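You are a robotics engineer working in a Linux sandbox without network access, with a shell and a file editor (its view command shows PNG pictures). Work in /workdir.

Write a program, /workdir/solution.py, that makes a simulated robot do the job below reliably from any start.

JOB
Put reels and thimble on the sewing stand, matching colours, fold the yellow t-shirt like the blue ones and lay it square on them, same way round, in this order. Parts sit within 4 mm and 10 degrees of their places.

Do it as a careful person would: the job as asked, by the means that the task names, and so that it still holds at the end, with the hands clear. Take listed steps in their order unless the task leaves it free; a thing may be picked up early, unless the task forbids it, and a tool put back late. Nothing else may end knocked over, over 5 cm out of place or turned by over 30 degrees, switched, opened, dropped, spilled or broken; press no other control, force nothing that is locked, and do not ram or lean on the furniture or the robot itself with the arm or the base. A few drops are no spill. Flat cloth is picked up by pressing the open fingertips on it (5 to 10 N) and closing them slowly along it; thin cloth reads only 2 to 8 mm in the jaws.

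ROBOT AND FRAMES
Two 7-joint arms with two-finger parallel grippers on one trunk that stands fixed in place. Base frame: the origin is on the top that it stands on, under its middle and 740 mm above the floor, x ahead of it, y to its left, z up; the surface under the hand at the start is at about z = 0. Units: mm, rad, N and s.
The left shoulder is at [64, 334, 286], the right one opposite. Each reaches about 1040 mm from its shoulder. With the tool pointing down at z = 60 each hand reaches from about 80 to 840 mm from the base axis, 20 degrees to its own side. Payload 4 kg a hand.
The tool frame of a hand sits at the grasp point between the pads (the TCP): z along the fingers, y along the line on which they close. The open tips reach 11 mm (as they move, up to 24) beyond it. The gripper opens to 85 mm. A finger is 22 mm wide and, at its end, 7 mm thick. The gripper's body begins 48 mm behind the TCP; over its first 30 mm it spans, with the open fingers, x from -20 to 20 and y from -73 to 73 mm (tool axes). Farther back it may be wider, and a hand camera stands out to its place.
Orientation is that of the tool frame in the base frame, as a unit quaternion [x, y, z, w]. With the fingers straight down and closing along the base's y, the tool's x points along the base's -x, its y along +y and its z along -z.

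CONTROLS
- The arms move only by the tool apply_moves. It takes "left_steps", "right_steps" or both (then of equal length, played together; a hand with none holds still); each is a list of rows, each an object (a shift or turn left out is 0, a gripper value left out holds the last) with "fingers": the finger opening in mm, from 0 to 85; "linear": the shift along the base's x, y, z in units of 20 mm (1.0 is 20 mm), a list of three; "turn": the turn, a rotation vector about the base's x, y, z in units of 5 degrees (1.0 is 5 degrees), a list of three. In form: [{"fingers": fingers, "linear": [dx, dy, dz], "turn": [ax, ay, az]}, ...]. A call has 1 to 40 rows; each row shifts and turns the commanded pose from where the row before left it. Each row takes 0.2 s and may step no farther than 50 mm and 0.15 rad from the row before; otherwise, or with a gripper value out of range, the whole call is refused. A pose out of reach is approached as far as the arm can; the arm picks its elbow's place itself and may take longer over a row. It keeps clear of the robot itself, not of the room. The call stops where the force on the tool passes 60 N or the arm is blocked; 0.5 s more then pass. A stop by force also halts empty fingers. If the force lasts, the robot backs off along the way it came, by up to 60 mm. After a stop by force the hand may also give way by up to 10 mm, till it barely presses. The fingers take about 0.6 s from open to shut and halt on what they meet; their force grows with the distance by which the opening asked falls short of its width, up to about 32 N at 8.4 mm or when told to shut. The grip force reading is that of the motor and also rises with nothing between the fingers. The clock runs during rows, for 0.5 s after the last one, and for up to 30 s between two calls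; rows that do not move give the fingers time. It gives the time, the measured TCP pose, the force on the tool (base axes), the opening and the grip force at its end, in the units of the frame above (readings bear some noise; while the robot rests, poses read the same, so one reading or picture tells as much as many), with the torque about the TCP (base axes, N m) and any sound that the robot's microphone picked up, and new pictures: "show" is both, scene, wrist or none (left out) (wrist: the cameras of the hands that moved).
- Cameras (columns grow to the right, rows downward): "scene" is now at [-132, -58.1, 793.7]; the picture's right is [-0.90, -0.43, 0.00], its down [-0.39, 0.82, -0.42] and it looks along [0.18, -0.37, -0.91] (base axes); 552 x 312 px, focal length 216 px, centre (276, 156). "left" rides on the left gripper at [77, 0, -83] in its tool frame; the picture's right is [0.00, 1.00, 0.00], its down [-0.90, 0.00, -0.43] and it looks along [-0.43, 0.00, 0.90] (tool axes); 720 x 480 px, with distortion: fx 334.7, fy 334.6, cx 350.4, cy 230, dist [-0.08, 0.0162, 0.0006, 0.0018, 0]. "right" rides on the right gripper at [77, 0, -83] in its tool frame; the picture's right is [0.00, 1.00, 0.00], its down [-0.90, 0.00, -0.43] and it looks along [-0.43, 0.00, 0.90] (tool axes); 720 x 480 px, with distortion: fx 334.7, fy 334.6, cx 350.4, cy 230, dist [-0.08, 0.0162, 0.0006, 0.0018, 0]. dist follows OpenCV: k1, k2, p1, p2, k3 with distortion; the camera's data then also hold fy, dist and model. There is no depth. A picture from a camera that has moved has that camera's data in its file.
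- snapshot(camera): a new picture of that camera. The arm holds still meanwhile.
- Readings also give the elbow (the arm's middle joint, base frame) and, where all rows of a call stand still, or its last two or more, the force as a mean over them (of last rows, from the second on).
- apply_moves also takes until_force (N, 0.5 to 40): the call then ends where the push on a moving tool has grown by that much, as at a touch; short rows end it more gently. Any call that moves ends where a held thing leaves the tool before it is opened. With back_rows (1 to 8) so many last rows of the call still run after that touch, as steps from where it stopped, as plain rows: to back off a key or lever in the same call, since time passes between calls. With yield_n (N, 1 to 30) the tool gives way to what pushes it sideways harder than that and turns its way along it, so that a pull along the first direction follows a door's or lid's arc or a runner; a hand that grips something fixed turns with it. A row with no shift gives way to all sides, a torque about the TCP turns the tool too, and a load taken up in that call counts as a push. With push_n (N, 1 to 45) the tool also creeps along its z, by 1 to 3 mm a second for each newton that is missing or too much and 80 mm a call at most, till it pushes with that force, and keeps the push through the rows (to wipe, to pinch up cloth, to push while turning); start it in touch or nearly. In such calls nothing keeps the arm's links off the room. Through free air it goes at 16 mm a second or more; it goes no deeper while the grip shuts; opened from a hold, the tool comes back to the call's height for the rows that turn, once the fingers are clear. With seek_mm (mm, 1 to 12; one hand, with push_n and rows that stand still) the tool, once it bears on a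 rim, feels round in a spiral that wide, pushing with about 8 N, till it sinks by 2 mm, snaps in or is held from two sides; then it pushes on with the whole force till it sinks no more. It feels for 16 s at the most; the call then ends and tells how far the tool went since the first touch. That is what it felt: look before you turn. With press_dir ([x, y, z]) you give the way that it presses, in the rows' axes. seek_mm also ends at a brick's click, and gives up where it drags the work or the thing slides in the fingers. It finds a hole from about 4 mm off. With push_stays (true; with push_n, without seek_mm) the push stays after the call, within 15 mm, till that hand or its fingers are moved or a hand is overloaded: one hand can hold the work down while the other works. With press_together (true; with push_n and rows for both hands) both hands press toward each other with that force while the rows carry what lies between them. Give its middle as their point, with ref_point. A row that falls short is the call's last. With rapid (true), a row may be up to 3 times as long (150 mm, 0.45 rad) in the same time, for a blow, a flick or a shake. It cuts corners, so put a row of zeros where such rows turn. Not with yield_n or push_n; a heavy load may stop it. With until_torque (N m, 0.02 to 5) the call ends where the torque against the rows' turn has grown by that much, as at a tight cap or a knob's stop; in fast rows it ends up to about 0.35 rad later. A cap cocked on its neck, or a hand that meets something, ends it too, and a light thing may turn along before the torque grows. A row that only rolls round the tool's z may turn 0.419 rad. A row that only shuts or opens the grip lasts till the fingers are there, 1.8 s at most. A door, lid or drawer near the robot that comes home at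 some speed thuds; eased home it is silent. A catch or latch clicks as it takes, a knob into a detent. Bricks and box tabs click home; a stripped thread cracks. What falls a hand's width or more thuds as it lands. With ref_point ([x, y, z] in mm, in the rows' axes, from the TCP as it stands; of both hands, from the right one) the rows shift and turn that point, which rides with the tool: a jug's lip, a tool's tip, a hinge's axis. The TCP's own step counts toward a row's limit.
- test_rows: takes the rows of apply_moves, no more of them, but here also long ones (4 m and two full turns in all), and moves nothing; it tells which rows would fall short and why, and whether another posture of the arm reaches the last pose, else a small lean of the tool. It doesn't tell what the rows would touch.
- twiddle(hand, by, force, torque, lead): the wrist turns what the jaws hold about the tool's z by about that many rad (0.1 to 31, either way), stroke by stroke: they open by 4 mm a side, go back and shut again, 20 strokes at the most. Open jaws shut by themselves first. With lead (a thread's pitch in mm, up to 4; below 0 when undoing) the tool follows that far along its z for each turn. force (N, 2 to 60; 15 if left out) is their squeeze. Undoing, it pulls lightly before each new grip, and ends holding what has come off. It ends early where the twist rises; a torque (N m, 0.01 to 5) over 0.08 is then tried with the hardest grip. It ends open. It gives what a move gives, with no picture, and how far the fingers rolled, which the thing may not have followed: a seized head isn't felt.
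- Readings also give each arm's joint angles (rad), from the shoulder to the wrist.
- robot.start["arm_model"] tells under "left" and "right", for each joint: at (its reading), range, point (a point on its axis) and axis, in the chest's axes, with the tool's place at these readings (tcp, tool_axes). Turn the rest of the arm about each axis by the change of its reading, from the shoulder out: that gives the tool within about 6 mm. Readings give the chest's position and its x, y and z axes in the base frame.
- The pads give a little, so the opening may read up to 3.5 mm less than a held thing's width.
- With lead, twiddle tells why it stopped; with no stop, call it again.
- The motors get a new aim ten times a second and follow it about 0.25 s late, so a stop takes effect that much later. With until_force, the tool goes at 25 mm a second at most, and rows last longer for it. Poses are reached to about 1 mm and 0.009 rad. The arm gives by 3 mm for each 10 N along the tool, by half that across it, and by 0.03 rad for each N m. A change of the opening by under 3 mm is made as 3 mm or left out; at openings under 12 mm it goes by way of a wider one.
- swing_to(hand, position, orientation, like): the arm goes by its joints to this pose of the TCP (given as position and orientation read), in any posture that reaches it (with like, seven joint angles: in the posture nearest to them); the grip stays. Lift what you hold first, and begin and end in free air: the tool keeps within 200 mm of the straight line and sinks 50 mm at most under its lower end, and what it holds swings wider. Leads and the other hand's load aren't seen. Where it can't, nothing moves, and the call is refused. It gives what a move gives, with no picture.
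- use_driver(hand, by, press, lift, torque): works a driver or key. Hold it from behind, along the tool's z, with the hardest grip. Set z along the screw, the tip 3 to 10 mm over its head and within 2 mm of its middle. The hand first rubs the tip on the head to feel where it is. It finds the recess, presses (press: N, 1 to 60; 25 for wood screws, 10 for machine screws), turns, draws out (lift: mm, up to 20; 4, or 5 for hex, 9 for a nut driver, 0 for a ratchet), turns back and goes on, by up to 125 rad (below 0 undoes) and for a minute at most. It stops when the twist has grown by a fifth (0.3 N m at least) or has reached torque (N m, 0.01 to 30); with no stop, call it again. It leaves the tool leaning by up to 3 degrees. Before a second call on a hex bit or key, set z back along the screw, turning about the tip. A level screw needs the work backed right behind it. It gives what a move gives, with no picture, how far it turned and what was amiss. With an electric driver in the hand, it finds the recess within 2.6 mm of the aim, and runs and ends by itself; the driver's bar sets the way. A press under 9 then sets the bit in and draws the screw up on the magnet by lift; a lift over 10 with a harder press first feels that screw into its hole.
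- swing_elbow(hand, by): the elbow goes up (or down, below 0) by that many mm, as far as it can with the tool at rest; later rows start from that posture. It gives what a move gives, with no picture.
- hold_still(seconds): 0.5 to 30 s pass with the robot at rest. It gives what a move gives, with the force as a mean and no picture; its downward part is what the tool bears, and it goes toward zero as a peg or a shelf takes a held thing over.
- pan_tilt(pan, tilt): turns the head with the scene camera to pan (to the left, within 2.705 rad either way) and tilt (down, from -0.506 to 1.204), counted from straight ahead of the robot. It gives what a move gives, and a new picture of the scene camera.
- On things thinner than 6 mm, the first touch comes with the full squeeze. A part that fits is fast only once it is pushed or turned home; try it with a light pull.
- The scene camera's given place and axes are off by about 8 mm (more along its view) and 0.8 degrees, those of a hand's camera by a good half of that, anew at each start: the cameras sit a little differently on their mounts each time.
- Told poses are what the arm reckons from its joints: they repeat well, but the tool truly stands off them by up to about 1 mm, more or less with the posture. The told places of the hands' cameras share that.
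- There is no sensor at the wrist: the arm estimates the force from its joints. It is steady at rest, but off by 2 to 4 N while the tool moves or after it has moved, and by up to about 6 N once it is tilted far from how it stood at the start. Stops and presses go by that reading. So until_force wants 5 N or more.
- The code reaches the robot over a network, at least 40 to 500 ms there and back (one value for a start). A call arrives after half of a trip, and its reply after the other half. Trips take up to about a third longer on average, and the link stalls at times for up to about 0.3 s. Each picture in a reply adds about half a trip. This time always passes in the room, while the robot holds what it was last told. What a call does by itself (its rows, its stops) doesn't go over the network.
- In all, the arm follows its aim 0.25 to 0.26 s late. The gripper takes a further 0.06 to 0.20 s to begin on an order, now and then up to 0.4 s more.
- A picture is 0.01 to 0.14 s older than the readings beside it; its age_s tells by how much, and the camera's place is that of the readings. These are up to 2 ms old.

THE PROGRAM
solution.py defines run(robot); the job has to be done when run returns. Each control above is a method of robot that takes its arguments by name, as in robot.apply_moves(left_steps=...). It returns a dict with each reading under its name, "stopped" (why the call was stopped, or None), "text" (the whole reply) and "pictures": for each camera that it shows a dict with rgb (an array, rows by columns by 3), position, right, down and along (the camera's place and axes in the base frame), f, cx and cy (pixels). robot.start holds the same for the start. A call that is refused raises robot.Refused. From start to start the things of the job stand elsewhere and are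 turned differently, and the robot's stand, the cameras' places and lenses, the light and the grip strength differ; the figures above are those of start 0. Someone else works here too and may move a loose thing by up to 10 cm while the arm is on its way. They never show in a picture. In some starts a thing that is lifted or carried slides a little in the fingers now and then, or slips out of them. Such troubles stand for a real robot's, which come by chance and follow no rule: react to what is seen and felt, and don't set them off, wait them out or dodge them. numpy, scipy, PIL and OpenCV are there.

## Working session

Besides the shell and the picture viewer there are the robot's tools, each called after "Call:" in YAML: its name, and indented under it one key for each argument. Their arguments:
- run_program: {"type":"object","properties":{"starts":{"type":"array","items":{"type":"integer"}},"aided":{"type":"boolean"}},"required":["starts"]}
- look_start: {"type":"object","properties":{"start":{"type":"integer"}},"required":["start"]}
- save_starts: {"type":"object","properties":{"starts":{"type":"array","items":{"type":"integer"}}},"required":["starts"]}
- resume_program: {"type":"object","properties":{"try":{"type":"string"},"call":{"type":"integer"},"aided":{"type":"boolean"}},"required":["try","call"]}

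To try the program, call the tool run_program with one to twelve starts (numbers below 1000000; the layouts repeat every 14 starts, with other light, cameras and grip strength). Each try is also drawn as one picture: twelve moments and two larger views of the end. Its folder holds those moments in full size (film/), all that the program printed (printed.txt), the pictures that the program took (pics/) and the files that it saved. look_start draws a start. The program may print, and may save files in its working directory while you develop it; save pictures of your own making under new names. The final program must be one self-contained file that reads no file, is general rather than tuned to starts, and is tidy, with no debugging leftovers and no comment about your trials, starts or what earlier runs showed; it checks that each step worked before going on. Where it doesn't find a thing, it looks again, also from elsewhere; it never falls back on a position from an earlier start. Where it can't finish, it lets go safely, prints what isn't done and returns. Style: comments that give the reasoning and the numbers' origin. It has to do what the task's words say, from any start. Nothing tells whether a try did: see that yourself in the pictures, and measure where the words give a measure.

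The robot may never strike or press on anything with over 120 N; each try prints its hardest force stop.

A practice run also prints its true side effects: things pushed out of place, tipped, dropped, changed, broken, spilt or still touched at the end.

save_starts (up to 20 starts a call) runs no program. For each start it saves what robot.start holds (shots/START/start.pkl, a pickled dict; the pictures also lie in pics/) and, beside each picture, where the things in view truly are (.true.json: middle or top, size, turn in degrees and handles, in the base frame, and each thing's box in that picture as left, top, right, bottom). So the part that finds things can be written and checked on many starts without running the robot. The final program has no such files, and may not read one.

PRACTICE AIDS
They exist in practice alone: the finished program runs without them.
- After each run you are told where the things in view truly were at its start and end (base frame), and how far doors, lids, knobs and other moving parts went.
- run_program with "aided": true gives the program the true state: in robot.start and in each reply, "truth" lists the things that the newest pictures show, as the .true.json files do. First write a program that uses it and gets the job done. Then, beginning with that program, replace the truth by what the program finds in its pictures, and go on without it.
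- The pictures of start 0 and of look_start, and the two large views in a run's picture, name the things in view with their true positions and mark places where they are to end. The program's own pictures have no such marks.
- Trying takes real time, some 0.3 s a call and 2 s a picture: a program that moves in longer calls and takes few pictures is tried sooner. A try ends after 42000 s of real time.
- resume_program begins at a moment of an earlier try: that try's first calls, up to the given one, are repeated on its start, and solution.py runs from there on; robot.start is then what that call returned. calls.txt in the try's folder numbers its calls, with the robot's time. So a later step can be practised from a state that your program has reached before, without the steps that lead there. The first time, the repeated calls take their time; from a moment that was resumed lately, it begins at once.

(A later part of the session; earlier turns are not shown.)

```bash
cd /workdir && cat src/a_base.py src/b_motion.py
```

```text
from collections import namedtuple
from contextlib import suppress
from copy import copy

import cv2
import numpy as np
from scipy import ndimage
from scipy.optimize import least_squares, linear_sum_assignment
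from scipy.spatial import cKDTree
from scipy.spatial.transform import Rotation as Rot

HANDS = ("left", "right")
OTHER = {"left": "right", "right": "left"}
SIDE = {"left": 1, "right": -1}
X, Y, UP = np.eye(3)


class Trouble(Exception):
    """A step did not work out; the caller looks again and starts it anew."""


# ---------------------------------------------------------------- geometry

def vec(*values):
    return np.array(values, float)


def norm(v):
    return np.linalg.norm(v, axis=-1)


def unit(v):
    v = np.asarray(v, float)
    return v / (norm(v)[..., None] + 1e-12)


def at(p, z=0.0):
    """The point over or under p at height z."""
    return vec(p[0], p[1], z)


def wrap(angle):
    return (angle + np.pi) % (2 * np.pi) - np.pi


def bearing(v):
    return np.arctan2(v[1], v[0])


def toward(angle):
    return vec(np.cos(angle), np.sin(angle), 0)


def pointing(yaw, pitch):
    return np.stack([np.cos(yaw) * np.cos(pitch), np.sin(yaw) * np.cos(pitch), np.sin(pitch)], -1)


def turn(axis, angle):
    return Rot.from_rotvec(unit(axis) * angle).as_matrix()


def turn_between(first, second):
    """Rotation vector, in base axes, that takes one orientation to another."""
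    return Rot.from_matrix(second @ first.T).as_rotvec()


def tool_axes(fingers, camera):
    """Orientation with the fingers along one direction and the camera to the side of another."""
    z = unit(fingers)
    x = unit(camera - z * (z @ camera))
    return np.stack([x, np.cross(z, x), z], 1)


def ring(radius, z=0.0, count=12):
    angles = np.arange(count) * 2 * np.pi / count
    return np.stack([radius * np.cos(angles), radius * np.sin(angles), np.full(count, z, float)], 1)


def combinations(*ranges):
    """One row for each way to take a value from every range."""
    return np.stack(np.meshgrid(*ranges, indexing="ij"), -1).reshape(-1, len(ranges)).astype(float)


def placed(points, poses):
    """The points of a thing that stands at (x, y, yaw); for many poses, one set for each."""
    points, poses = np.asarray(points, float), np.asarray(poses, float)
    x, y, yaw = (poses[..., k].reshape(poses.shape[:-1] + (1,) * (points.ndim - 1)) for k in range(3))
    u, v, w = np.moveaxis(points, -1, 0)
    return np.stack([x + u * np.cos(yaw) - v * np.sin(yaw), y + u * np.sin(yaw) + v * np.cos(yaw), w + 0 * x], -1)


def seen_from(points, pose):
    """The reverse of placed: points in the frame of a thing that stands at (x, y, yaw)."""
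    return (points - at(pose)) @ turn(UP, pose[2])


def cheapest(options):
    return min(options, key=lambda option: option[0])


def climb(score, start, spans, rounds=4):
    """The best of ever finer grids about `start`, and its score."""
    steps = combinations(*[(0, -0.5, 0.5, -1, 1) if span else (0,) for span in spans]) * spans
    for k in range(rounds):
        trials = start + steps * 0.45 ** k
        values = score(trials)
        start = trials[values.argmax()]
    return start, values.max()


# ---------------------------------------------------------------- the arms

TIP = 24.0          # shut fingertips reach this far beyond the TCP (data sheet)
BITE = 17.0         # pinched cloth sits this far beyond the TCP, just inside the tips

# A waypoint: the point `reach` mm along the fingers goes to p.  R is the wished
# orientation; `firm` weighs it about the tool's x, y and z, so that a hand that
# is far out or close to its own base may lean where the step allows it.
# On the way there the wrist may `unwind` from its stop by a whole turn.
Key = namedtuple("Key", "p R fingers firm reach unwind", defaults=(None, None, (1, 1, 1), 0.0, True))
EXACT = (40, 40, 40)


def finger_reach(opening):
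    """How far the tips stand beyond the TCP: they swing on an arc, from 24 mm shut to 11 mm open."""
    return TIP - 13.0 * (opening / 85.0) ** 2.5


def on_mast(z):
    """The middle of the head's mast, which leans back by 1 in 5 (measured in pictures)."""
    return (12 - 0.2 * z) * X + z * UP


class Arm:
    """Kinematics from robot.start["arm_model"], with balls for the arm's bulk."""

    # (link, height in the upright arm above the shoulder, radius), sized from pictures of the arm
    LINK_BALLS = ((1, 105, 50), (1, 210, 48), (2, 315, 48), (2, 421, 58),
                  (3, 525, 46), (3, 630, 42), (4, 735, 48), (5, 810, 42))
    # (x, y, z in the tool frame, radius): flange, its sensor head, gripper body,
    # knuckles, hand camera and, last, the fingers
    TOOL_BALLS = ((0, 0, -165, 44), (55, 25, -165, 24), (55, -25, -165, 24), (-35, 0, -125, 30),
                  (0, 0, -100, 42), (0, 42, -62, 24), (0, -42, -62, 24), (82, 0, -93, 28),
                  (0, 0, -25, 24), (0, 0, 8, 15))

    def __init__(self, hand, model, chest):
        self.side = SIDE[hand]
        self.limits = np.array(model["range"], float)
        self.rest = np.array(model["at"], float)
        self.points = np.array(model["point"]) + chest
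        self.cross = np.array([np.cross(np.eye(3), a) for a in unit(model["axis"])])
        self.tcp = np.array(model["tcp"]) + chest
        self.axes = Rot.from_matrix(np.array(model["tool_axes"]).T).as_matrix()
        self.shoulder = at(self.points[0], self.points[1, 2])
        R, t = (a[0] for a in self._links(np.zeros((1, 7))))
        self.link = np.array([b[0] for b in self.LINK_BALLS] + [6] * len(self.TOOL_BALLS))
        self.radius = np.array([b[-1] for b in self.LINK_BALLS + self.TOOL_BALLS], float)
        self.centres = np.array([R[k].T @ (self.shoulder + h * UP - t[k]) for k, h, _ in self.LINK_BALLS]
                                + [self.tcp + self.axes @ b[:3] for b in self.TOOL_BALLS])

    def _links(self, Q):
        angle = (Q - self.rest)[:, :, None, None]
        R = np.eye(3) + np.sin(angle) * self.cross + (1 - np.cos(angle)) * (self.cross @ self.cross)
        t = self.points[..., None] - R @ self.points[..., None]
        for k in range(1, 7):
            t[:, k] = R[:, k - 1] @ t[:, k] + t[:, k - 1]
            R[:, k] = R[:, k - 1] @ R[:, k]
        return R, t[..., 0]

    def poses(self, Q):
        """TCP, tool axes and ball centres for each row of joint angles."""
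        R, t = self._links(Q)
        balls = (R[:, self.link] @ self.centres[..., None])[..., 0] + t[:, self.link]
        return R[:, 6] @ self.tcp + t[:, 6], R[:, 6] @ self.axes, balls

    def pose(self, q):
        return tuple(a[0] for a in self.poses(q[None]))

    def elbow_up(self, tcp, R):
        """Closed-form posture with the elbow on top; it ignores the links' 12 mm offsets."""
        upper, fore, hand = (norm(a - b) for a, b in ((self.points[3], self.points[1]),
                                                      (self.points[5], self.points[3]),
                                                      (self.tcp, self.points[5])))
        wrist = tcp - hand * R[:, 2] - self.shoulder
        bend = np.arccos(np.clip((wrist @ wrist - upper ** 2 - fore ** 2) / (2 * upper * fore), -0.8, 0.9))
        lift = (np.arctan2(norm(wrist[:2]), wrist[2])
                - np.arctan2(fore * np.sin(bend), upper + fore * np.cos(bend)))
        W = turn(Y, -lift - bend) @ turn(UP, -bearing(wrist)) @ R * (-1, -1, 1)
        q = vec(-self.side * bearing(wrist), lift, 0, bend, self.side * np.arctan2(W[1, 2], W[0, 2]),
                np.arccos(np.clip(W[2, 2], -1, 1)), self.side * np.arctan2(W[2, 1], -W[2, 0]))
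        return np.clip(q, *self.limits.T)


class Room:
    """What the arms keep off: the top, upright cylinders on it, and walls."""

    def __init__(self, arms):
        # x, y, radius, height: the foot of the head's mast with its bracket, and the arms' feet
        self.fixed = [(-40, 0, 35, 120), (25, 0, 45, 120)] + [(*a.shoulder[:2], 55, 340) for a in arms]
        self.things = {}
        self.low, self.high = vec(-2000, -2000), vec(2000, 2000)

    def gap(self, points):
        posts = np.array(self.fixed + [c for group in self.things.values() for c in group], float)
        out = norm(points[..., None, :2] - posts[:, :2]) - posts[:, 2]
        over = points[..., None, 2] - posts[:, 3]
        gap = np.hypot(np.maximum(out, 0), np.maximum(over, 0)) + np.minimum(np.maximum(out, over), 0)
        walls = np.minimum(points[..., :2] - self.low, self.high - points[..., :2])
        return np.minimum(np.minimum(gap.min(-1), walls.min(-1)), norm(points - on_mast(points[..., 2:])) - 28)


class Body:
    """The robot's newest readings, and moves through waypoints for one hand or both."""

    CLEARANCE = 14.0
    ARM_GAP = 38.0      # the robot's own guard stops the arms when this model has them 20 mm apart
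    # Kept from each joint's ends, because the robot places the elbow a little
    # differently from this model.  The upper arm stays off the vertical, the
    # elbow off the stretched arm, and the wrist bends one way only.
    SPARE = np.array([(0.3, 0.3), (2.42, 0.3), (0.5, 0.5), (0.35, 0.1), (0.3, 0.3), (2.4, 0.1), (0.2, 0.2)])

    def __init__(self, robot):
        self.robot = robot
        self.state = dict(robot.start)
        chest = vec(*self.state["chest position"])
        self.arm = {h: Arm(h, self.state["arm_model"][h], chest) for h in HANDS}
        self.room = Room(self.arm.values())
        self.jammed, self.missed = set(), {h: [] for h in HANDS}

    def call(self, control, **arguments):
        reply = getattr(self.robot, control)(**arguments)
        self.state.update(reply)
        return reply

    def position(self, hand, reach=0.0):
        return vec(*self.state[hand + "_position"]) + reach * self.axes(hand)[:, 2]

    def axes(self, hand):
        return Rot.from_quat(self.state[hand + "_orientation"]).as_matrix()

    def joints(self, hand):
        return vec(*self.state[hand + "_joint angles"])

    def opening(self, hand):
        return self.state[hand + "_grip_width"]

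    def force(self, hand):
        return vec(*self.state[hand + "_ft_force"])

    def _strain(self, hand, Q, key, other):
        """Weighted misfits of the postures Q for a waypoint; `other` holds the other arm's balls."""
        arm = self.arm[hand]
        tcp, R, balls = arm.poses(Q)
        twist = Rot.from_matrix(key.R.T @ R).as_rotvec()
        low, high = arm.limits[:, 0] + self.SPARE[:, 0], arm.limits[:, 1] - self.SPARE[:, 1]
        gap = self.room.gap(balls)
        gap[:, :-2] = np.minimum(gap[:, :-2], balls[:, :-2, 2] + 6)
        gap[:, [0, -2, -1]] = np.inf  # the arm is joined to its foot, and the fingers are meant to touch
        tool = slice(len(arm.LINK_BALLS), None)
        own = norm(balls[:, tool, None] - balls[:, None, :3]) - arm.radius[:3]
        gap[:, tool] = np.minimum(gap[:, tool], own.min(-1))
        crowding = [np.maximum(self.CLEARANCE + arm.radius - gap, 0)]
        if other is not None:
            apart = (norm(balls[:, :, None] - other) - arm.radius).min(-1)
            crowding.append(np.maximum(self.ARM_GAP + arm.radius - apart, 0))
        return np.hstack([0.5 * (tcp + key.reach * R[:, :, 2] - key.p), twist * key.firm,
                          30 * (np.maximum(Q - high, 0) + np.minimum(Q - low, 0)),
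                          1.5 * Q[:, 2:3] * (0.25 + np.abs(np.sin(Q[:, 1:2]))), 0.12 * np.hstack(crowding)])

    def _settle(self, hand, q, key, other, rounds):
        """Damped Gauss-Newton steps on the strain; gives the posture and its cost."""
        probe = np.vstack([np.zeros(7), 1e-4 * np.eye(7)])
        shares = vec(0, 0.1, 0.3, 0.6, 1)[:, None]
        for _ in range(rounds):
            strain = self._strain(hand, q + probe, key, other)
            slope = (strain[1:] - strain[0]) / 1e-4
            step = -np.linalg.solve(slope @ slope.T + 0.02 * np.eye(7), slope @ strain[0])
            trials = q + shares * step * min(1, 0.4 / (np.abs(step).max() + 1e-9))
            # The position weighs so much that each trial is first pulled back onto it.
            tcp, R, _ = self.arm[hand].poses(trials)
            aim = strain[0, :3] + (trials - q) @ slope[:, :3]
            trials += (aim - 0.5 * (tcp + key.reach * R[:, :, 2] - key.p)) @ np.linalg.pinv(slope[:, :3], 0.02)
            costs = (self._strain(hand, trials, key, other) ** 2).sum(1)
            q, cost = trials[costs.argmin()], costs.min()
            if costs[0] - cost < 1e-4:
                break
        return q, cost

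    def posture(self, hand, key, near=None, other=None, rounds=20):
        """The best posture for a waypoint and its cost: about the square of the lean it needs, in rad."""
        seeds = [self.arm[hand].elbow_up(key.p - key.reach * key.R[:, 2], key.R)]
        if near is not None and np.abs(near - seeds[0]).max() > 0.7:
            seeds = [near] + seeds * bool(key.unwind or np.abs(near - seeds[0]).max() < np.pi)
        found = [self._settle(hand, q, key, other, rounds) for q in seeds]
        travel = [0 if near is None else 0.01 * norm(q - near) ** 2 for q, _ in found]
        return found[np.argmin([cost + way for (_, cost), way in zip(found, travel)])]

    def balls(self, hand, q=None):
        return self.arm[hand].pose(self.joints(hand) if q is None else q)[2]

    def _postures(self, starts, keys):
        """Postures of both arms at a waypoint for each hand that moves, and what they cost."""
        ends, costs = dict(starts), {}
        for h in keys:
            ends[h] = self.posture(h, keys[h], starts[h])[0]
        for h in list(keys) * len(keys):
            ends[h], costs[h] = self._settle(h, ends[h], keys[h], self.balls(OTHER[h], ends[OTHER[h]]), 6)
        return ends, sum(costs.values())

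    def effort(self, ways, bound=np.inf):
        """How awkward a plan is, up to a bound."""
        postures, total = {h: self.joints(h) for h in HANDS}, 0.0
        for keys in zip(*ways.values()):
            if total > bound:
                break
            ends, cost = self._postures(postures, dict(zip(ways, keys)))
            travel = max(np.abs(ends[h] - postures[h]).max() for h in ways)
            total += cost + 0.01 * travel ** 2 + 0.003 * sum(ends[h][6] ** 2 for h in ways)
            postures = ends
        return total

    def _leg(self, starts, keys, step):
        """Postures, row by row, on the straight way from the postures `starts` to a waypoint for each hand."""
        ends = self._postures(starts, keys)[0]
        ways, count = {}, 1
        for h, key in keys.items():
            tcp, R, _ = self.arm[h].pose(starts[h])
            p, spin = tcp + key.reach * R[:, 2], turn_between(R, self.arm[h].pose(ends[h])[1])
            # The shortest turn may run the wrist into its stop; then the joints show the way.
            halfway = self.arm[h].pose((starts[h] + ends[h]) / 2)[1]
            by_joints = norm(turn_between(turn(spin, norm(spin) / 2) @ R, halfway)) > 0.5
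            ways[h] = p, R, spin, by_joints
            angle = np.abs(ends[h] - starts[h]).max() if by_joints else norm(spin)
            count = int(max(count, np.ceil(norm(key.p - p) / step), np.ceil(angle / 0.13)))
        now, track = dict(starts), []
        for done in range(count):
            share = (done + 1) / count
            for h, (p, R, spin, by_joints) in ways.items():
                wish = (self.arm[h].pose(starts[h] + share * (ends[h] - starts[h]))[1] if by_joints
                        else turn(spin, share * norm(spin)) @ R)
                key = keys[h]._replace(p=p + share * (keys[h].p - p), R=wish, firm=np.maximum(keys[h].firm, 3))
                now[h] = self._settle(h, now[h] + (ends[h] - now[h]) / (count - done), key,
                                      self.balls(OTHER[h], now[OTHER[h]]), 3)[0]
            track.append(dict(now))
        return track

    def rows(self, ways, step=45.0):
        """Rows for apply_moves that take each hand through its list of waypoints."""
        postures = {h: self.joints(h) for h in HANDS}
        last = {h: (self.position(h), self.axes(h)) for h in ways}
        rows = {h: [] for h in ways}
        for keys in zip(*ways.values()):
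            keys = {h: k if k.R is not None else k._replace(R=last[h][1]) for h, k in zip(ways, keys)}
            origin = {h: last[h][0] + k.reach * last[h][1][:, 2] for h, k in keys.items()}
            track = self._leg(postures, keys, step)
            for index, postures in enumerate(track):
                steps = {}
                for h, key in keys.items():
                    R = self.arm[h].pose(postures[h])[1]
                    if index == len(track) - 1 and norm(turn_between(R, key.R)) < 0.01:
                        R = key.R
                    tcp = origin[h] + (index + 1) / len(track) * (key.p - origin[h]) - key.reach * R[:, 2]
                    steps[h] = tcp - last[h][0], turn_between(last[h][1], R)
                    last[h] = tcp, R
                # A row may step 50 mm and 0.15 rad, in units of 20 mm and 5 degrees.
                parts = int(max(max(norm(s) / 49.5, norm(w) / 0.149) for s, w in steps.values())) + 1
                for h, (shift, spin) in steps.items():
                    row = {"linear": (shift / parts / 20).tolist(), "turn": (np.degrees(spin) / parts / 5).tolist()}
                    if keys[h].fingers is not None:
                        row["fingers"] = float(keys[h].fingers)
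                    rows[h] += [row] * parts
        return rows

    def play(self, rows, show="none", **options):
        """Runs rows, at most 40 or about 70 degrees of turning to a call; a stop not asked for is a trouble.
        The reply lists under "short" the hands that fell behind, which ends the rows too."""
        count = len(next(iter(rows.values())))
        turning = max(sum(norm(row.get("turn", [0])) for row in r) for r in rows.values())
        for some in np.array_split(np.arange(count), max(-(-count // 40), round(turning / 14))):
            for hand in rows if turning > 1 else ():
                self.raise_elbow(hand)
            aims = {h: self.position(h) + 20 * sum(vec(*r[k].get("linear", [0])) for k in some) for h, r in rows.items()}
            reply = self.call("apply_moves", **{h + "_steps": [r[k] for k in some] for h, r in rows.items()},
                              show=show if some[-1] == count - 1 else "none", **options)
            short = [h for h in rows if norm(self.position(h) - aims[h]) > 25]
            if reply["stopped"]:
                self.jammed.update(h for h in rows if "blocked" in reply["stopped"])
                if "until_force" not in options and "push_n" not in options:
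                    raise Trouble(reply["stopped"])
            if reply["stopped"] or short:
                break
        return {**reply, "short": short}

    def raise_elbow(self, hand, limit=0.42):
        """Turns of the tool swing the elbow sideways, while the plans count on it being within 10 cm of the top."""
        q = self.joints(hand)
        if abs(q[2]) * (0.25 + abs(np.sin(q[1]))) > limit:
            self.call("swing_elbow", hand=hand, by=150)
            q = self.joints(hand)
            if q[1] < 0 and abs(q[2]) > 1.2:
                self.jammed.add(hand)
                raise Trouble(f"the {hand} elbow went up on the far side of its shoulder")

    def move(self, ways, step=45.0, **options):
        """Takes each hand through its waypoints.  If one falls behind, an elbow may be in its way."""
        ways = {h: [way] if isinstance(way, Key) else way for h, way in ways.items()}
        for elbows in ((), HANDS):
            for hand in elbows:
                self.raise_elbow(hand, 0.12)
            reply = self.play(self.rows(ways, step), **options)
            if not reply["short"]:
                return reply
        for hand in reply["short"]:
            self.jammed.add(hand)
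            self.missed[hand].append(ways[hand][-1].p)
        raise Trouble(f"the {hand} hand did not get where it should")

    def _snags(self, hand, way):
        """How deep the arm would cut into a margin of 6 mm around anything, row by row."""
        arm, postures, depths = self.arm[hand], {h: self.joints(h) for h in HANDS}, []
        other = self.balls(OTHER[hand])
        for key in way:
            for postures in self._leg(postures, {hand: key}, 45.0):
                balls = self.balls(hand, postures[hand])
                gap = np.minimum(self.room.gap(balls), (norm(balls[:, None] - other) - arm.radius).min(1))
                # The robot's own guard stops a hand some 35 mm sooner at the foot of its arm.
                foot = norm(balls[:, :2] - arm.shoulder[:2]) - 90 + np.maximum(balls[:, 2] - 340, 0)
                gap[len(arm.LINK_BALLS):] = np.minimum(gap, foot)[len(arm.LINK_BALLS):]
                cramped = 0.05 * max(230 - norm(balls[-1, :2] - arm.shoulder[:2]), 0)  # the arm is folded up tight there
                depths.append(np.maximum(arm.radius + 6 - gap, 0)[1:].max() + cramped)
        return depths

    def travel(self, hand, *keys, **options):
        """A move that goes round whatever stands in the straight way to its first waypoint."""
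        here, goal = self.position(hand), keys[0].p
        halfway = self.arm[hand].pose((self.joints(hand) + self.posture(hand, keys[0])[0]) / 2)
        aside, best = unit(np.cross(UP, goal - here)), ([], self._snags(hand, keys[:1]))
        vias = [at(halfway[0], max(here[2], goal[2])), at(halfway[0], 380)]
        for via in vias + [(here + goal) / 2 + d * aside + 40 * UP for d in (110, -110, 240, -240)]:
            if any(best[1]):
                detour = [Key(via, halfway[1], keys[0].fingers)]
                best = min(best, (detour, self._snags(hand, detour + [keys[0]])), key=lambda way: sum(way[1]))
        if max(best[1]) > max(best[1][0], min(best[1][-1], 35), 16):  # the balls are 10 mm bulkier than the arm
            raise Trouble(f"there is no free way for the {hand} hand")
        return self.move({hand: best[0] + list(keys)}, **options)

    def rest(self, hand, outward=0.1, reach=450, height=380):
        way = toward(SIDE[hand] * outward)
        return Key(at(self.arm[hand].shoulder + reach * way, height), tool_axes(-UP, way))

    def make_way(self, hand, keys):
        """Takes the other arm out of the room that this one needs at these waypoints."""
        other, radius = OTHER[hand], self.arm[hand].radius
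        needed = np.array([self.balls(hand, self.posture(hand, key)[0]) for key in keys])

        def gap(q):
            return (norm(needed[:, :, None] - self.balls(other, q)) - radius - radius[:, None]).min()

        if gap(None) < 110:
            rests = [self.rest(other, a, *place) for a in (-0.3, 0.1, 0.5, 0.9) for place in ((300, 450), (450, 380))]
            costs = [cost + max(130 - gap(q), 0) / 100 + 0.01 * norm(q - self.joints(other))
                     for q, cost in (self.posture(other, rest, other=self.balls(hand)) for rest in rests)]
            self.travel(other, rests[np.argmin(costs)])

    def unjam(self):
        """Brings an arm that rows could not move on back to rest by its joints."""
        while self.jammed:
            hand = self.jammed.pop()
            rest = self.rest(hand)
            for _ in range(3):
                away = 25 * unit(at(self.position(hand) - self.arm[hand].shoulder)) + 35 * UP
                self.call("apply_moves", **{hand + "_steps": [{"linear": (away / 20).tolist()}] * 2})
                with suppress(self.robot.Refused):
                    self.call("swing_to", hand=hand, position=rest.p.tolist(), like=self.posture(hand, rest)[0].tolist(),
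                              orientation=Rot.from_matrix(rest.R).as_quat().tolist())
                    break

    def persist(self, step):
        """Does a step, and does it anew after a trouble."""
        for _ in range(3):
            self.unjam()
            with suppress(Trouble):
                return step()
        raise Trouble("the arms do not get free")

    def shift(self, shifts, step=45.0, fingers=None, **options):
        """A straight move of each hand by its own vector, without a turn."""
        count = int(max(norm(s) for s in shifts.values()) / step) + 1
        grip = {} if fingers is None else {"fingers": float(fingers)}
        return self.play({h: [{"linear": (s / count / 20).tolist(), **grip}] * count
                          for h, s in shifts.items()}, **options)

    def grip(self, hands, *openings):
        """Takes the fingers through the openings given, a row for each."""
        return self.play({h: [{"fingers": float(w)} for w in openings] for h in hands})
```

```bash
cd /workdir && cat src/h_pair.py src/e_scene.py src/y_run.py src/z_dev.py exp/c4.py tools/mk.sh
```

```text
# ---------------------------------------------------------------- cloth in two hands

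# Both hands, as the ends of a line: they are `half` mm to either side of (x, y, z) and face along
# `angle`, with the fingertips trailing by `lean` and the left hand `rise` mm above the middle.
Line = namedtuple("Line", "x y z angle half lean rise", defaults=(0, 0))
LEVEL = (25, 1, 3)      # firmness that keeps both fingertips equally high
LOOSE = (1, 1, 3)


def ends(lines, hand):
    x, y, z, angle, half, _, rise = np.moveaxis(np.asarray(lines, float), -1, 0)
    return np.stack([x, y, z], -1) + SIDE[hand] * np.stack([-half * np.sin(angle), half * np.cos(angle), rise], -1)


def line_through(left, right, trailing=np.zeros(3)):
    across = (left - right) / 2
    angle = wrap(bearing(across) - np.pi / 2)
    return Line(*(left + right) / 2, angle, norm(across[:2]), -trailing @ toward(angle), across[2])


def laid_out(lines, poses):
    """Lines that are given in a shirt's frame, for the shirt at one pose or at many."""
    lines, poses = np.asarray(lines, float), np.asarray(poses, float)
    result = lines + np.zeros(poses.shape[:-1] + (1, 1))
    result[..., :3], result[..., 3] = placed(lines[:, :3], poses), wrap(lines[:, 3] + poses[..., 2:])
    return result


class Pair:
    """Pinches cloth and carries it in both hands."""

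    def __init__(self, scene):
        self.body, self.table = scene.body, scene.table
        self.yaws = dict.fromkeys(HANDS, 0.0)   # where each hand's camera is, counted from the line's angle

    def line(self):
        return line_through(*(self.body.position(h, BITE) for h in HANDS))

    def holds(self, hand):
        return 0.6 < self.body.opening(hand) < 22

    def keys(self, lines, yaws=None, opening=None):
        """Waypoints for carrying cloth or, with an opening, for pinching it."""
        return {h: [Key(ends(line, h), turn(UP, line[3]) @ turn(Y, line[5]) @ leaning(yaw), opening,
                        LEVEL if opening else LOOSE, BITE, bool(opening))
                    for line in lines] for h, yaw in (yaws or self.yaws).items()}

    def sweep(self, first, last):
        """Lines from one to another, bowed out so that hands and hanging cloth pass in front of mast and feet."""
        first, last = vec(*first), vec(*last)
        count = int(max(abs(last[3] - first[3]) / 0.5, norm(last[:2] - first[:2]) / 110)) + 1
        lines, posts = np.linspace(first, last, count + 1)[1:], np.array(self.body.room.fixed)[:, :2]
        for line in lines[:-1]:
            while norm(np.linspace(ends(line, "left"), ends(line, "right"), 7)[:, None, :2] - posts).min() < 190:
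                line[0] += 10
        return list(lines)

    # ---- planning

    def awkward(self, lines):
        """A quick measure of how hard some lines are to reach, good enough to rank thousands of sites."""
        cost = (np.maximum(np.abs(lines[..., 1]) - 300, 0) / 130) ** 2  # far aside, the next stage is out of reach
        for hand, arm in self.body.arm.items():
            points = ends(lines, hand)
            near, far = norm(points[..., :2] - arm.shoulder[:2]), norm(points + 150 * UP - arm.shoulder)
            cost += (np.maximum(290 - near, 0) / 120) ** 4 + (np.maximum(far - 700, 0) / 230) ** 4
            cost += (np.maximum(80 - self.body.room.gap(points + 90 * UP), 0) / 30) ** 2
            cost += (np.maximum(35 - self.body.room.gap(points), 0) / 10) ** 2
            cost += (np.maximum(130 - points[..., 0], 0) / 30) ** 2  # in front of mast and feet
        return cost.sum(-1)

    def sites(self, path, shape, droop=0.0):
        """For each of a few directions, the best place at which to lay cloth along a path, as (cost, pose).  The rows
        of `shape` give, for some y of the path's frame, the cloth's half width and how little an overlap matters there.
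        Of an overhang at the front edge, the share `droop` is forgiven."""
        along, halves, spares = np.transpose(shape)
        cloth = np.array([(s * np.interp(y, along, halves), y, 0) for s in np.linspace(-1, 1, 9)
                          for y in np.linspace(along[0], along[-1], 6)])
        floor = Plan([], self.table.middle, 900, cell=10.0, z=10.0)
        free = np.float32(np.minimum(self.body.room.gap(floor.points), self.table.inside(floor.points) + self.table.RIM))
        for angle in np.linspace(-0.7, 0.7, 7):
            poses = self.table.spots(15, [angle - path[-1].angle], margin=-10)
            poses = poses[poses[:, 0] > 100]
            points = placed(cloth, poses)
            points[..., 0] -= droop * np.maximum(points[..., 0] - self.table.edges[1, 0], 0)
            gaps = sample(free, floor.cells(points)) + np.interp(cloth[:, 1], along, spares)
            costs = ((np.maximum(20 - gaps, 0) / 15) ** 2 + (np.maximum(80 - gaps, 0) / 200) ** 2).sum(1)
            costs += self.awkward(laid_out(path, poses))
            yield costs.min(), poses[costs.argmin()]

    def route(self, take, middle, start):
        """Lines that peel cloth up toward its middle and carry it, hanging, to where its laying starts."""
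        take, start = Line(*take), Line(*start)
        x, y = (middle[:2] + take[:2]) / 2
        # With one hand behind the other, the near one would rise into the other's forearm: they turn aside.
        inward = abs(np.sin(take.angle)) * (np.clip(y, -200, 200) - y)
        top = start._replace(x=max(x, take.x), y=y + inward, z=start.z + 25, angle=np.clip(take.angle, -1, 1))
        return [top._replace(x=x, y=y + inward / 2, z=take.z + 130), top, *self.sweep(top, start)]

    def plan(self, folds, middle, bound=np.inf, twist=np.pi / 2):
        """The easiest way to make one of some folds, each a line to pinch and lines to lay: (cost, yaws, *fold).
        The fingers close at the angle `twist` to the line."""
        options = []
        for take, lay in folds:
            for yaws in combinations(*[(twist, twist - np.pi)] * 2):
                yaws = dict(zip(HANDS, yaws))
                grips, keys = self.keys([take], yaws, 30), self.keys([*self.route(take, middle, lay[0]), *lay[1::2]], yaws)
                ways = {h: grips[h] + keys[h] for h in HANDS}
                options.append((self.body.effort(grips), ways, yaws, take, lay))
        best = (bound,)
        for _, ways, *fold in sorted(options, key=lambda option: option[0]):
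            best = cheapest([best, (self.body.effort(ways, best[0]), *fold)])
        return best

    # ---- moving

    def pinch(self, grips, least=1.5):
        """Sets the open fingertips on cloth that lies at each key's height, and shuts them on `least` mm or more of it."""
        body, hands = self.body, list(grips)
        for heights, deeper in (((110, 40), 0.5), ((40,), 2.5)):
            body.move({h: [grips[h]._replace(p=grips[h].p + z * UP) for z in heights] for h in hands})
            rows = {}
            for h in hands:
                # The lowest corner of the shut fingers is to graze what lies under the cloth.
                depth = body.position(h, TIP - deeper)[2] - 11 * abs(body.axes(h)[2, 0]) - grips[h].p[2]
                rises = [-0.4 * depth] * 2 + [-0.1 * depth] * 2 + [0.05] * 6 + [5] * 2
                rows[h] = [{"linear": [0, 0, float(rise) / 20], "fingers": grips[h].fingers * (k < 5)} for k, rise in enumerate(rises)]
            body.play(rows)
            hands = [h for h in hands if not self.holds(h) or body.opening(h) < least]
            if not hands:
                return
        self.let_go(grips)
        raise Trouble("the fingers shut on too little")

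    def take(self, line, opening, least=1.5):
        """Pinches with both hands at the ends of a line."""
        here, grips = self.line(), {h: keys[0] for h, keys in self.keys([line], opening=opening).items()}
        way = self.sweep(here._replace(half=max(here.half, 150)), line._replace(z=line.z + 200, half=max(line.half, 150)))
        self.body.move({h: [key._replace(p=ends(over, h), firm=LOOSE) for over in way[len(way) // 2 - 1:]]
                        for h, key in grips.items()})
        self.pinch(grips, least)

    def lay(self, route, lines):
        """Carries the cloth along a route and lays it down."""
        self.body.move(self.keys(route))
        PEEK('hang')
        self.body.move(self.keys(lines[1:]), step=28)
        PEEK('laid')
        self.let_go(HANDS)
        here = self.line()
        if abs(here.angle) > 0.8:
            # One behind the other, neither hand could leave by itself.
            way = self.sweep(here._replace(z=200, half=max(here.half, 120)), Line(max(here.x, 300), here.y, 300, 0, 150))
            self.body.move({h: [Key(ends(line, h), DOWN, None, LOOSE, BITE) for line in way[len(way) // 2 - 1:]] for h in HANDS})

    def let_go(self, hands, opening=30):
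        self.body.grip(hands, opening)
        self.body.shift({h: 30 * UP - 50 * self.body.axes(h)[:, 2] for h in hands}, step=28)


# ---------------------------------------------------------------- the survey

YAWS = np.arange(16) * np.pi / 8
DOWN = tool_axes(-UP, X)
CAMERA = vec(77, 0, -83)    # a hand camera's place in its tool frame


def leaning(yaw, lean=0.0):
    """Fingers down with the camera toward `yaw`; a lean swings the fingers to the camera's side and lifts it."""
    return turn(UP, yaw) @ turn(Y, -lean) @ DOWN


def viewpoint(spot, R, angle, distance, fingers=None):
    """The hand's place from which its camera sees a spot this far off the fingers' direction."""
    return Key(spot - R @ (CAMERA + distance * vec(-np.sin(angle), 0, np.cos(angle))), R, fingers)


def grip_cost(body, hand, key):
    """How awkward a grip is for the arm, and for the open fingers between other things."""
    q, cost = body.posture(hand, key, rounds=6)
    cost += 2 * sum(norm(p - key.p) < 60 for p in body.missed[hand])
    pads = key.p + np.outer((0.5, -0.5), (key.fingers + 8) * key.R[:, 1])
    return cost + 0.01 * q[6] ** 2 + 0.005 * (np.maximum(22 - body.room.gap(pads), 0) ** 2).sum()


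class Scene:
    """The robot with what it knows of the top and the larger things on it."""

    def __init__(self, robot):
        self.body = Body(robot)
        self.eyes = Eyes(self.body)
        self.table, self.cloth = None, {}

    def explore(self):
        """Finds the top with the head alone, so that the hands know where they may go to look closer."""
        room = self.body.room
        sweep = [self.eyes.view("scene", self.body.call("pan_tilt", pan=pan, tilt=1.15)["pictures"]["scene"])
                 for pan in (-1.1, 1.1, 0)]
        self.table = Table(sweep)
        room.low, room.high = self.table.walls
        views = self.survey()
        self.table = Table(sweep + views)
        room.low, room.high = self.table.walls
        leaflet = find_leaflet(sweep + views, self.table)
        if leaflet is not None:
            # Its print shows a stand and reels, so it is masked in every picture.
            self.eyes.leaflet = placed(LEAFLET_BULK, leaflet)
            rows = ((25, 30, 75), (75, 35, 170), (150, 50, 270))  # from the foot: distance, radius, height
            room.things["leaflet"] = [(*placed((along, back, 0), leaflet)[:2], radius, height)
                                      for back, radius, height in rows for along in range(-180, 181, 45)]
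            for view in views:
                view.cover(self.eyes.leaflet)
        self.note_cloth(views)
        return views

    def survey(self, variant=0):
        """Pictures of the whole top from four places along it; each variant looks from other sides."""
        (_, right), (front, left) = self.table.edges
        x = np.clip(front - 110, 330, 400) - (0, 50, 50, -60)[variant % 4]
        stations = np.linspace(left - 190, right + 190, 4)
        views = []
        for ys in (stations[1::2], stations[::2]):
            yaw = (0, 1.1, -1.1, 0)[variant % 4]
            lean = 0.45 - np.arctan2(x + CAMERA[0] - self.table.middle[0], 500) if yaw == 0 else 0.15
            reply = self.body.move({h: Key(vec(x, y, 420), leaning(yaw, lean), 85) for h, y in zip(HANDS, ys)},
                                   show="wrist")
            views += [self.eyes.view(h, reply["pictures"][h]) for h in HANDS]
        return views

    def note_cloth(self, views):
        """Tells the planner where the shirts lie."""
        plan = Plan(views, self.table.middle, np.ptp(self.table.edges, axis=0) / 2, cell=6.0, z=20.0)
        for name, kind, height in (("pile", BLUE, 45), ("shirt", YELLOW, 65)):
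            patch = plan.patch(plan.kinds == kind)
            if patch.any():
                rim = plan.contour(patch)[::4]
                self.cloth[name] = rim.mean(0)
                self.body.room.things[name] = [(*(p + 12 * unit(rim.mean(0) - p))[:2], 15, height) for p in rim]

    def open_spot(self, hand, near):
        """A place on the bare top, in easy reach of a hand and not far from a point."""
        spots = self.table.spots(20)
        free = np.minimum(self.body.room.gap(spots), self.table.inside(spots) + 30)
        stretch = np.abs(norm(spots - at(self.body.arm[hand].shoulder)) - 420)
        return spots[np.argmin(0.3 * stretch + 0.05 * norm(spots - near) - np.minimum(free, 110))]

    def look_from(self, hand, *keys):
        return self.eyes.view(hand, self.body.travel(hand, *keys, show="wrist")["pictures"][hand])

    def look_at(self, spot, slant, distance, sides=YAWS, aims=(0.45, 0.15)):
        """A picture of a spot, `slant` rad off the vertical, from as near to one of some sides as an arm can."""
        options = []
        for hand in sorted(HANDS, key=lambda h: norm(self.body.arm[h].shoulder - spot)):
            if not options or cheapest(options)[0] > 0.6:
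                for yaw in sides[0] + YAWS[::2]:
                    for R, angle in zip((leaning(yaw, aims[0] - slant), leaning(yaw + np.pi, aims[1] + slant)), aims):
                        # Where the hand has to lean, it is placed anew so that the spot stays in the picture.
                        q, cost = self.body.posture(hand, viewpoint(spot, R, angle, distance), rounds=8)
                        key = viewpoint(spot, self.body.arm[hand].pose(q)[1], angle, distance, 85)
                        cost += grip_cost(self.body, hand, key) + 0.5 * np.abs(wrap(yaw - vec(*sides))).min() ** 2
                        options.append((cost + 0.02 * norm(turn_between(self.body.axes(hand), R)), hand, key))
        _, hand, key = cheapest(options)
        self.body.make_way(hand, [key])
        return self.look_from(hand, key)

    def overlook(self, spot):
        """A picture from each hand; together they show 48 by 100 cm about a spot, clear of the fingers."""
        keys = {h: viewpoint(at(spot) + SIDE[h] * 140 * Y, DOWN, 0.33, 490, 85) for h in HANDS}
        reply = self.body.move(keys, show="wrist")
        return [self.eyes.view(h, reply["pictures"][h]) for h in HANDS]


# ---------------------------------------------------------------- the job

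def run(robot):
    scene = Scene(robot)
    parts, folded = [*THREADS, "thimble"], False
    try:
        sewing = Sewing(scene, scene.body.persist(scene.explore))
        parts = sewing.run()
        if sewing.stand:
            scene.body.room.things["stand"] = [(*sewing.stand.middle[:2], 72, 80)]  # cloth keeps a wider berth than fingers
        folded = Folding(scene).run()
        parts = sewing.run(doubt=True)  # the shirt may have brushed the stand
    except (Trouble, robot.Refused) as trouble:
        print("Stopped:", trouble)
    if parts:
        print("Not on the stand:", ", ".join(name if name == "thimble" else name + " reel" for name in parts))
    if not folded:
        print("The yellow t-shirt does not lie folded on the pile.")


# ================= development only
import os, time, json, builtins, pickle, traceback
np.set_printoptions(precision=1, suppress=True, linewidth=160)
_LOG = []
def log(*a):
    if not os.path.exists('.link'): return builtins.print(*a)
    if not _LOG: _LOG.append(open('log.txt', 'w'))
    builtins.print(*a, file=_LOG[0], flush=True)
T0 = time.time(); LIMIT = [1e9]
class TimeUp(BaseException): pass
class Spy:
    def __init__(s, robot):
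        s._r = robot; s.start = robot.start; s.Refused = robot.Refused; s.n = 0; s.k = 0; s.truth = {}; s.t = robot.start.get('time_s', 0); s.tag = ''; s.st = {}; s.extra = {}
        if 'left_position' not in s.start: s.start = dict(s.start, **{k: v for k, v in robot.hold_still(seconds=0.5).items() if k != 'pictures'})
        if 'arm_model' not in s.start: s.start = dict(s.start, arm_model=ARM_MODEL)
        s.note(s.start); globals()['SPY'] = s
    def note(s, r):
        s.st.update({k: v for k, v in r.items() if k.startswith(('left_', 'right_', 'head'))})
        for t in r.get('truth', []):
            if t['name'] == 'folded blue t-shirt' and t['centre'][2] < 20: continue
            s.truth[t['name']] = t
    def shirt(s):
        t = s.truth.get('yellow t-shirt')
        if t: log('   SHIRT', np.int_(t['own_corners']).tolist(), np.int_(t['neck']).tolist(), t['lies_open'], t['top_z'])
        return t
    def __getattr__(s, name):
        def f(**kw):
            t = time.time(); s.n += 1
            if t - T0 > LIMIT[0]: raise TimeUp()
            try: r = getattr(s._r, name)(**kw)
            except s.Refused as e:
                log(f'#{s.n} {name} REFUSED', e); raise
            s.note(r); who = [f.name for f in traceback.extract_stack()[:-1] if f.name not in ('call', 'play', 'move', 'shift', 'grip', 'snap', 'travel', 'look', '<listcomp>', '<dictcomp>', '<lambda>')][-1]
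            hs = [h for h in HANDS if h + '_steps' in kw or kw.get('hand') == h]
            extra = [l[:170] for l in r['text'].split('\n') if not l.startswith(('time_s', 'left_', 'right_', 'chest', 'head', 'taken', 'stopped')) and 'joints allow' not in l]
            if 'time_s' in r:
                n = len(kw.get(hs[0] + '_steps', [])) if hs else ''
                log(f"#{s.n} {who}{'' if name == 'apply_moves' else ':' + name} {n} t{r['time_s']:.0f} +{r['time_s'] - s.t:.1f} r{time.time() - t:.0f}",
                    *[f"{h[0]}:{np.round(r[h + '_position']).astype(int).tolist()} w{r[h + '_grip_width']} F{r[h + '_ft_force']} q{np.round(r[h + '_joint angles'], 1).tolist()}".replace(', ', ',') for h in hs],
                    (r['stopped'] or '').replace('the force on the tool changed by as much as was asked', 'TOUCH').split('; the commanded')[0][:150], extra or '')
                s.t = r['time_s']
            for cam, pic in r['pictures'].items():
                s.k += 1; nm = f'v{s.k:03d}_{cam}_{s.tag or who}'
                cv2.imwrite(nm + '.png', pic['rgb'][..., ::-1]); log(f'#{s.n} pic', nm)
                json.dump(dict(cam={k: (v.tolist() if hasattr(v, 'tolist') else v) for k, v in pic.items() if k != 'rgb'}, truth=s.truth, call=s.n, st=s.st, **s.extra, **({'fix': {h: EYES.fix[h].tolist() for h in HANDS}} if 'EYES' in globals() else {})), open(nm + '.json', 'w'))
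            return r
        return f
ARM_MODEL = {'left': {'at': [0.83671, 0.64839, 0.11659, 0.72867, -0.07138, 1.76732, 2.38377], 'range': [[-3.05433, 3.05433], [-2.19911, 2.19911], [-3.05433, 3.05433], [0.03491, 2.53073], [-3.05433, 3.05433], [-2.04204, 2.04204], [-3.05433, 3.05433]], 'point': [[60.0, 330.0, -128.3], [64.0, 333.6, 0.0], [153.8, 243.5, 167.7], [234.6, 144.5, 335.0], [378.8, -0.6, 375.2], [454.2, -72.2, 395.9], [454.1, -72.3, 228.4]], 'axis': [[0.0, 0.0, -1.0], [0.7425, 0.6699, 0.0], [0.4045, -0.4484, 0.7971], [0.6754, 0.7341, 0.0702], [0.7124, -0.6741, 0.1952], [0.6872, 0.7264, 0.0002], [0.0001, 0.0002, -1.0]], 'slides': [False, False, False, False, False, False, False], 'tcp': [454.1, -72.2, 86.4], 'tool_axes': [[-1.0, -0.0001, -0.0001], [-0.0001, 1.0, 0.0002], [0.0001, 0.0002, -1.0]]}, 'right': {'at': [-1.35577, 0.4105, 0.31556, 1.40848, -0.12531, 1.34355, -1.46398], 'range': [[-3.05433, 3.05433], [-2.19911, 2.19911], [-3.05433, 3.05433], [0.03491, 2.53073], [-3.05433, 3.05433], [-2.04204, 2.04204], [-3.05433, 3.05433]], 'point': [[60.0, -330.0, -128.3], [54.7, -331.1, 0.0], [66.4, -414.5, 192.9], [90.6, -497.0, 385.1], [75.7, -699.4, 337.1], [65.1, -802.1, 313.2], [64.9, -801.9, 145.7]], 'axis': [[0.0, 0.0, 1.0], [0.977, 0.2133, 0.0], [-0.0851, 0.3899, -0.9169], [0.9895, -0.0752, -0.1238], [0.1019, 0.9688, 0.2261], [0.9946, -0.1041, -0.0022], [0.0021, -0.001, 1.0]], 'slides': [False, False, False, False, False, False, False], 'tcp': [64.6, -801.8, 3.7], 'tool_axes': [[-1.0, -0.0025, 0.0021], [-0.0025, 1.0, 0.001], [-0.0021, 0.001, -1.0]]}}
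def PEEK(tag):
    if os.path.exists('.link'):
        old, SPY.tag = SPY.tag, tag; SPY.snapshot(camera='scene'); SPY.tag = old; SPY.shirt()

_run = run
def run(robot):
    LIMIT[0] = SECONDS
    n = int(os.getcwd().split('start')[-1]); k = STARTS.index(n); last = ['heap']; cycle = [0]; variant(k, 0); out = []
    def wrap_(cls, name):
        def deco(g): f = getattr(cls, name); setattr(cls, name, lambda *a, **kw: g(f, *a, **kw))
        return deco
    @wrap_(Eyes, '__init__')
    def _(f, s, *a): globals()['EYES'] = s; f(s, *a)
    @wrap_(Sewing, 'run')
    def _(f, s, **kw): r = f(s, **kw); out.append(r); return r
    for name in [n for n in ('grab', 'spread', 'flatten', 'halve', 'finish', 'push') if hasattr(Folding, n)]:
        @wrap_(Folding, name)
        def _(f, *a, name=name, **kw):
            log('   STAGE', name, round(time.time() - T0), PRM if name in ('halve', 'finish') else ''); last[0] = name; out.append(name[:2] + str(round((time.time() - T0) / 60)))
            try: return f(*a, **kw)
            except Trouble as e: last[0] = 'after'; out.append('!' + str(e)[:40]); raise
    @wrap_(Folding, 'look')
    def _(f, s):
        SPY.tag = last[0]; SPY.extra['brink'] = s.brink
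        try: return f(s)
        finally: SPY.tag = ''; SPY.shirt()
    @wrap_(Folding, 'neat')
    def _(f, s):
        SPY.tag = 'end'; r = f(s); SPY.shirt(); SPY.tag = 'aside'; out.append('NEAT' if r else 'untidy')
        with suppress(Trouble):
            for a in ASIDES: s.scene.look_at(placed((0, -95, 55), s.pile), 0.8, 300, [a])
        SPY.tag = ''; cycle[0] += 1; variant(k, cycle[0]); return r and (not AGAIN or time.time() - T0 > SECONDS - 1500)
    try: _run(Spy(robot))
    except TimeUp: out.append('TimeUp')
    except Exception: out.append(traceback.format_exc()[-500:])
    finally: print(k, round(SPY.t), round(time.time() - T0), *out)
def variant(k, c):
    pass
SECONDS, AGAIN, ASIDES = 4800, True, (-1.0, 1.2)
STARTS = [14, 29, 44, 17, 18, 19, 174, 21, 50, 37, 38, 25]
#!/bin/bash
# mk.sh exp files... : development build
cd /workdir; cat src/[a-y]_*.py src/z_dev.py "$@" > solution.py; python3 -m py_compile solution.py && echo built
```

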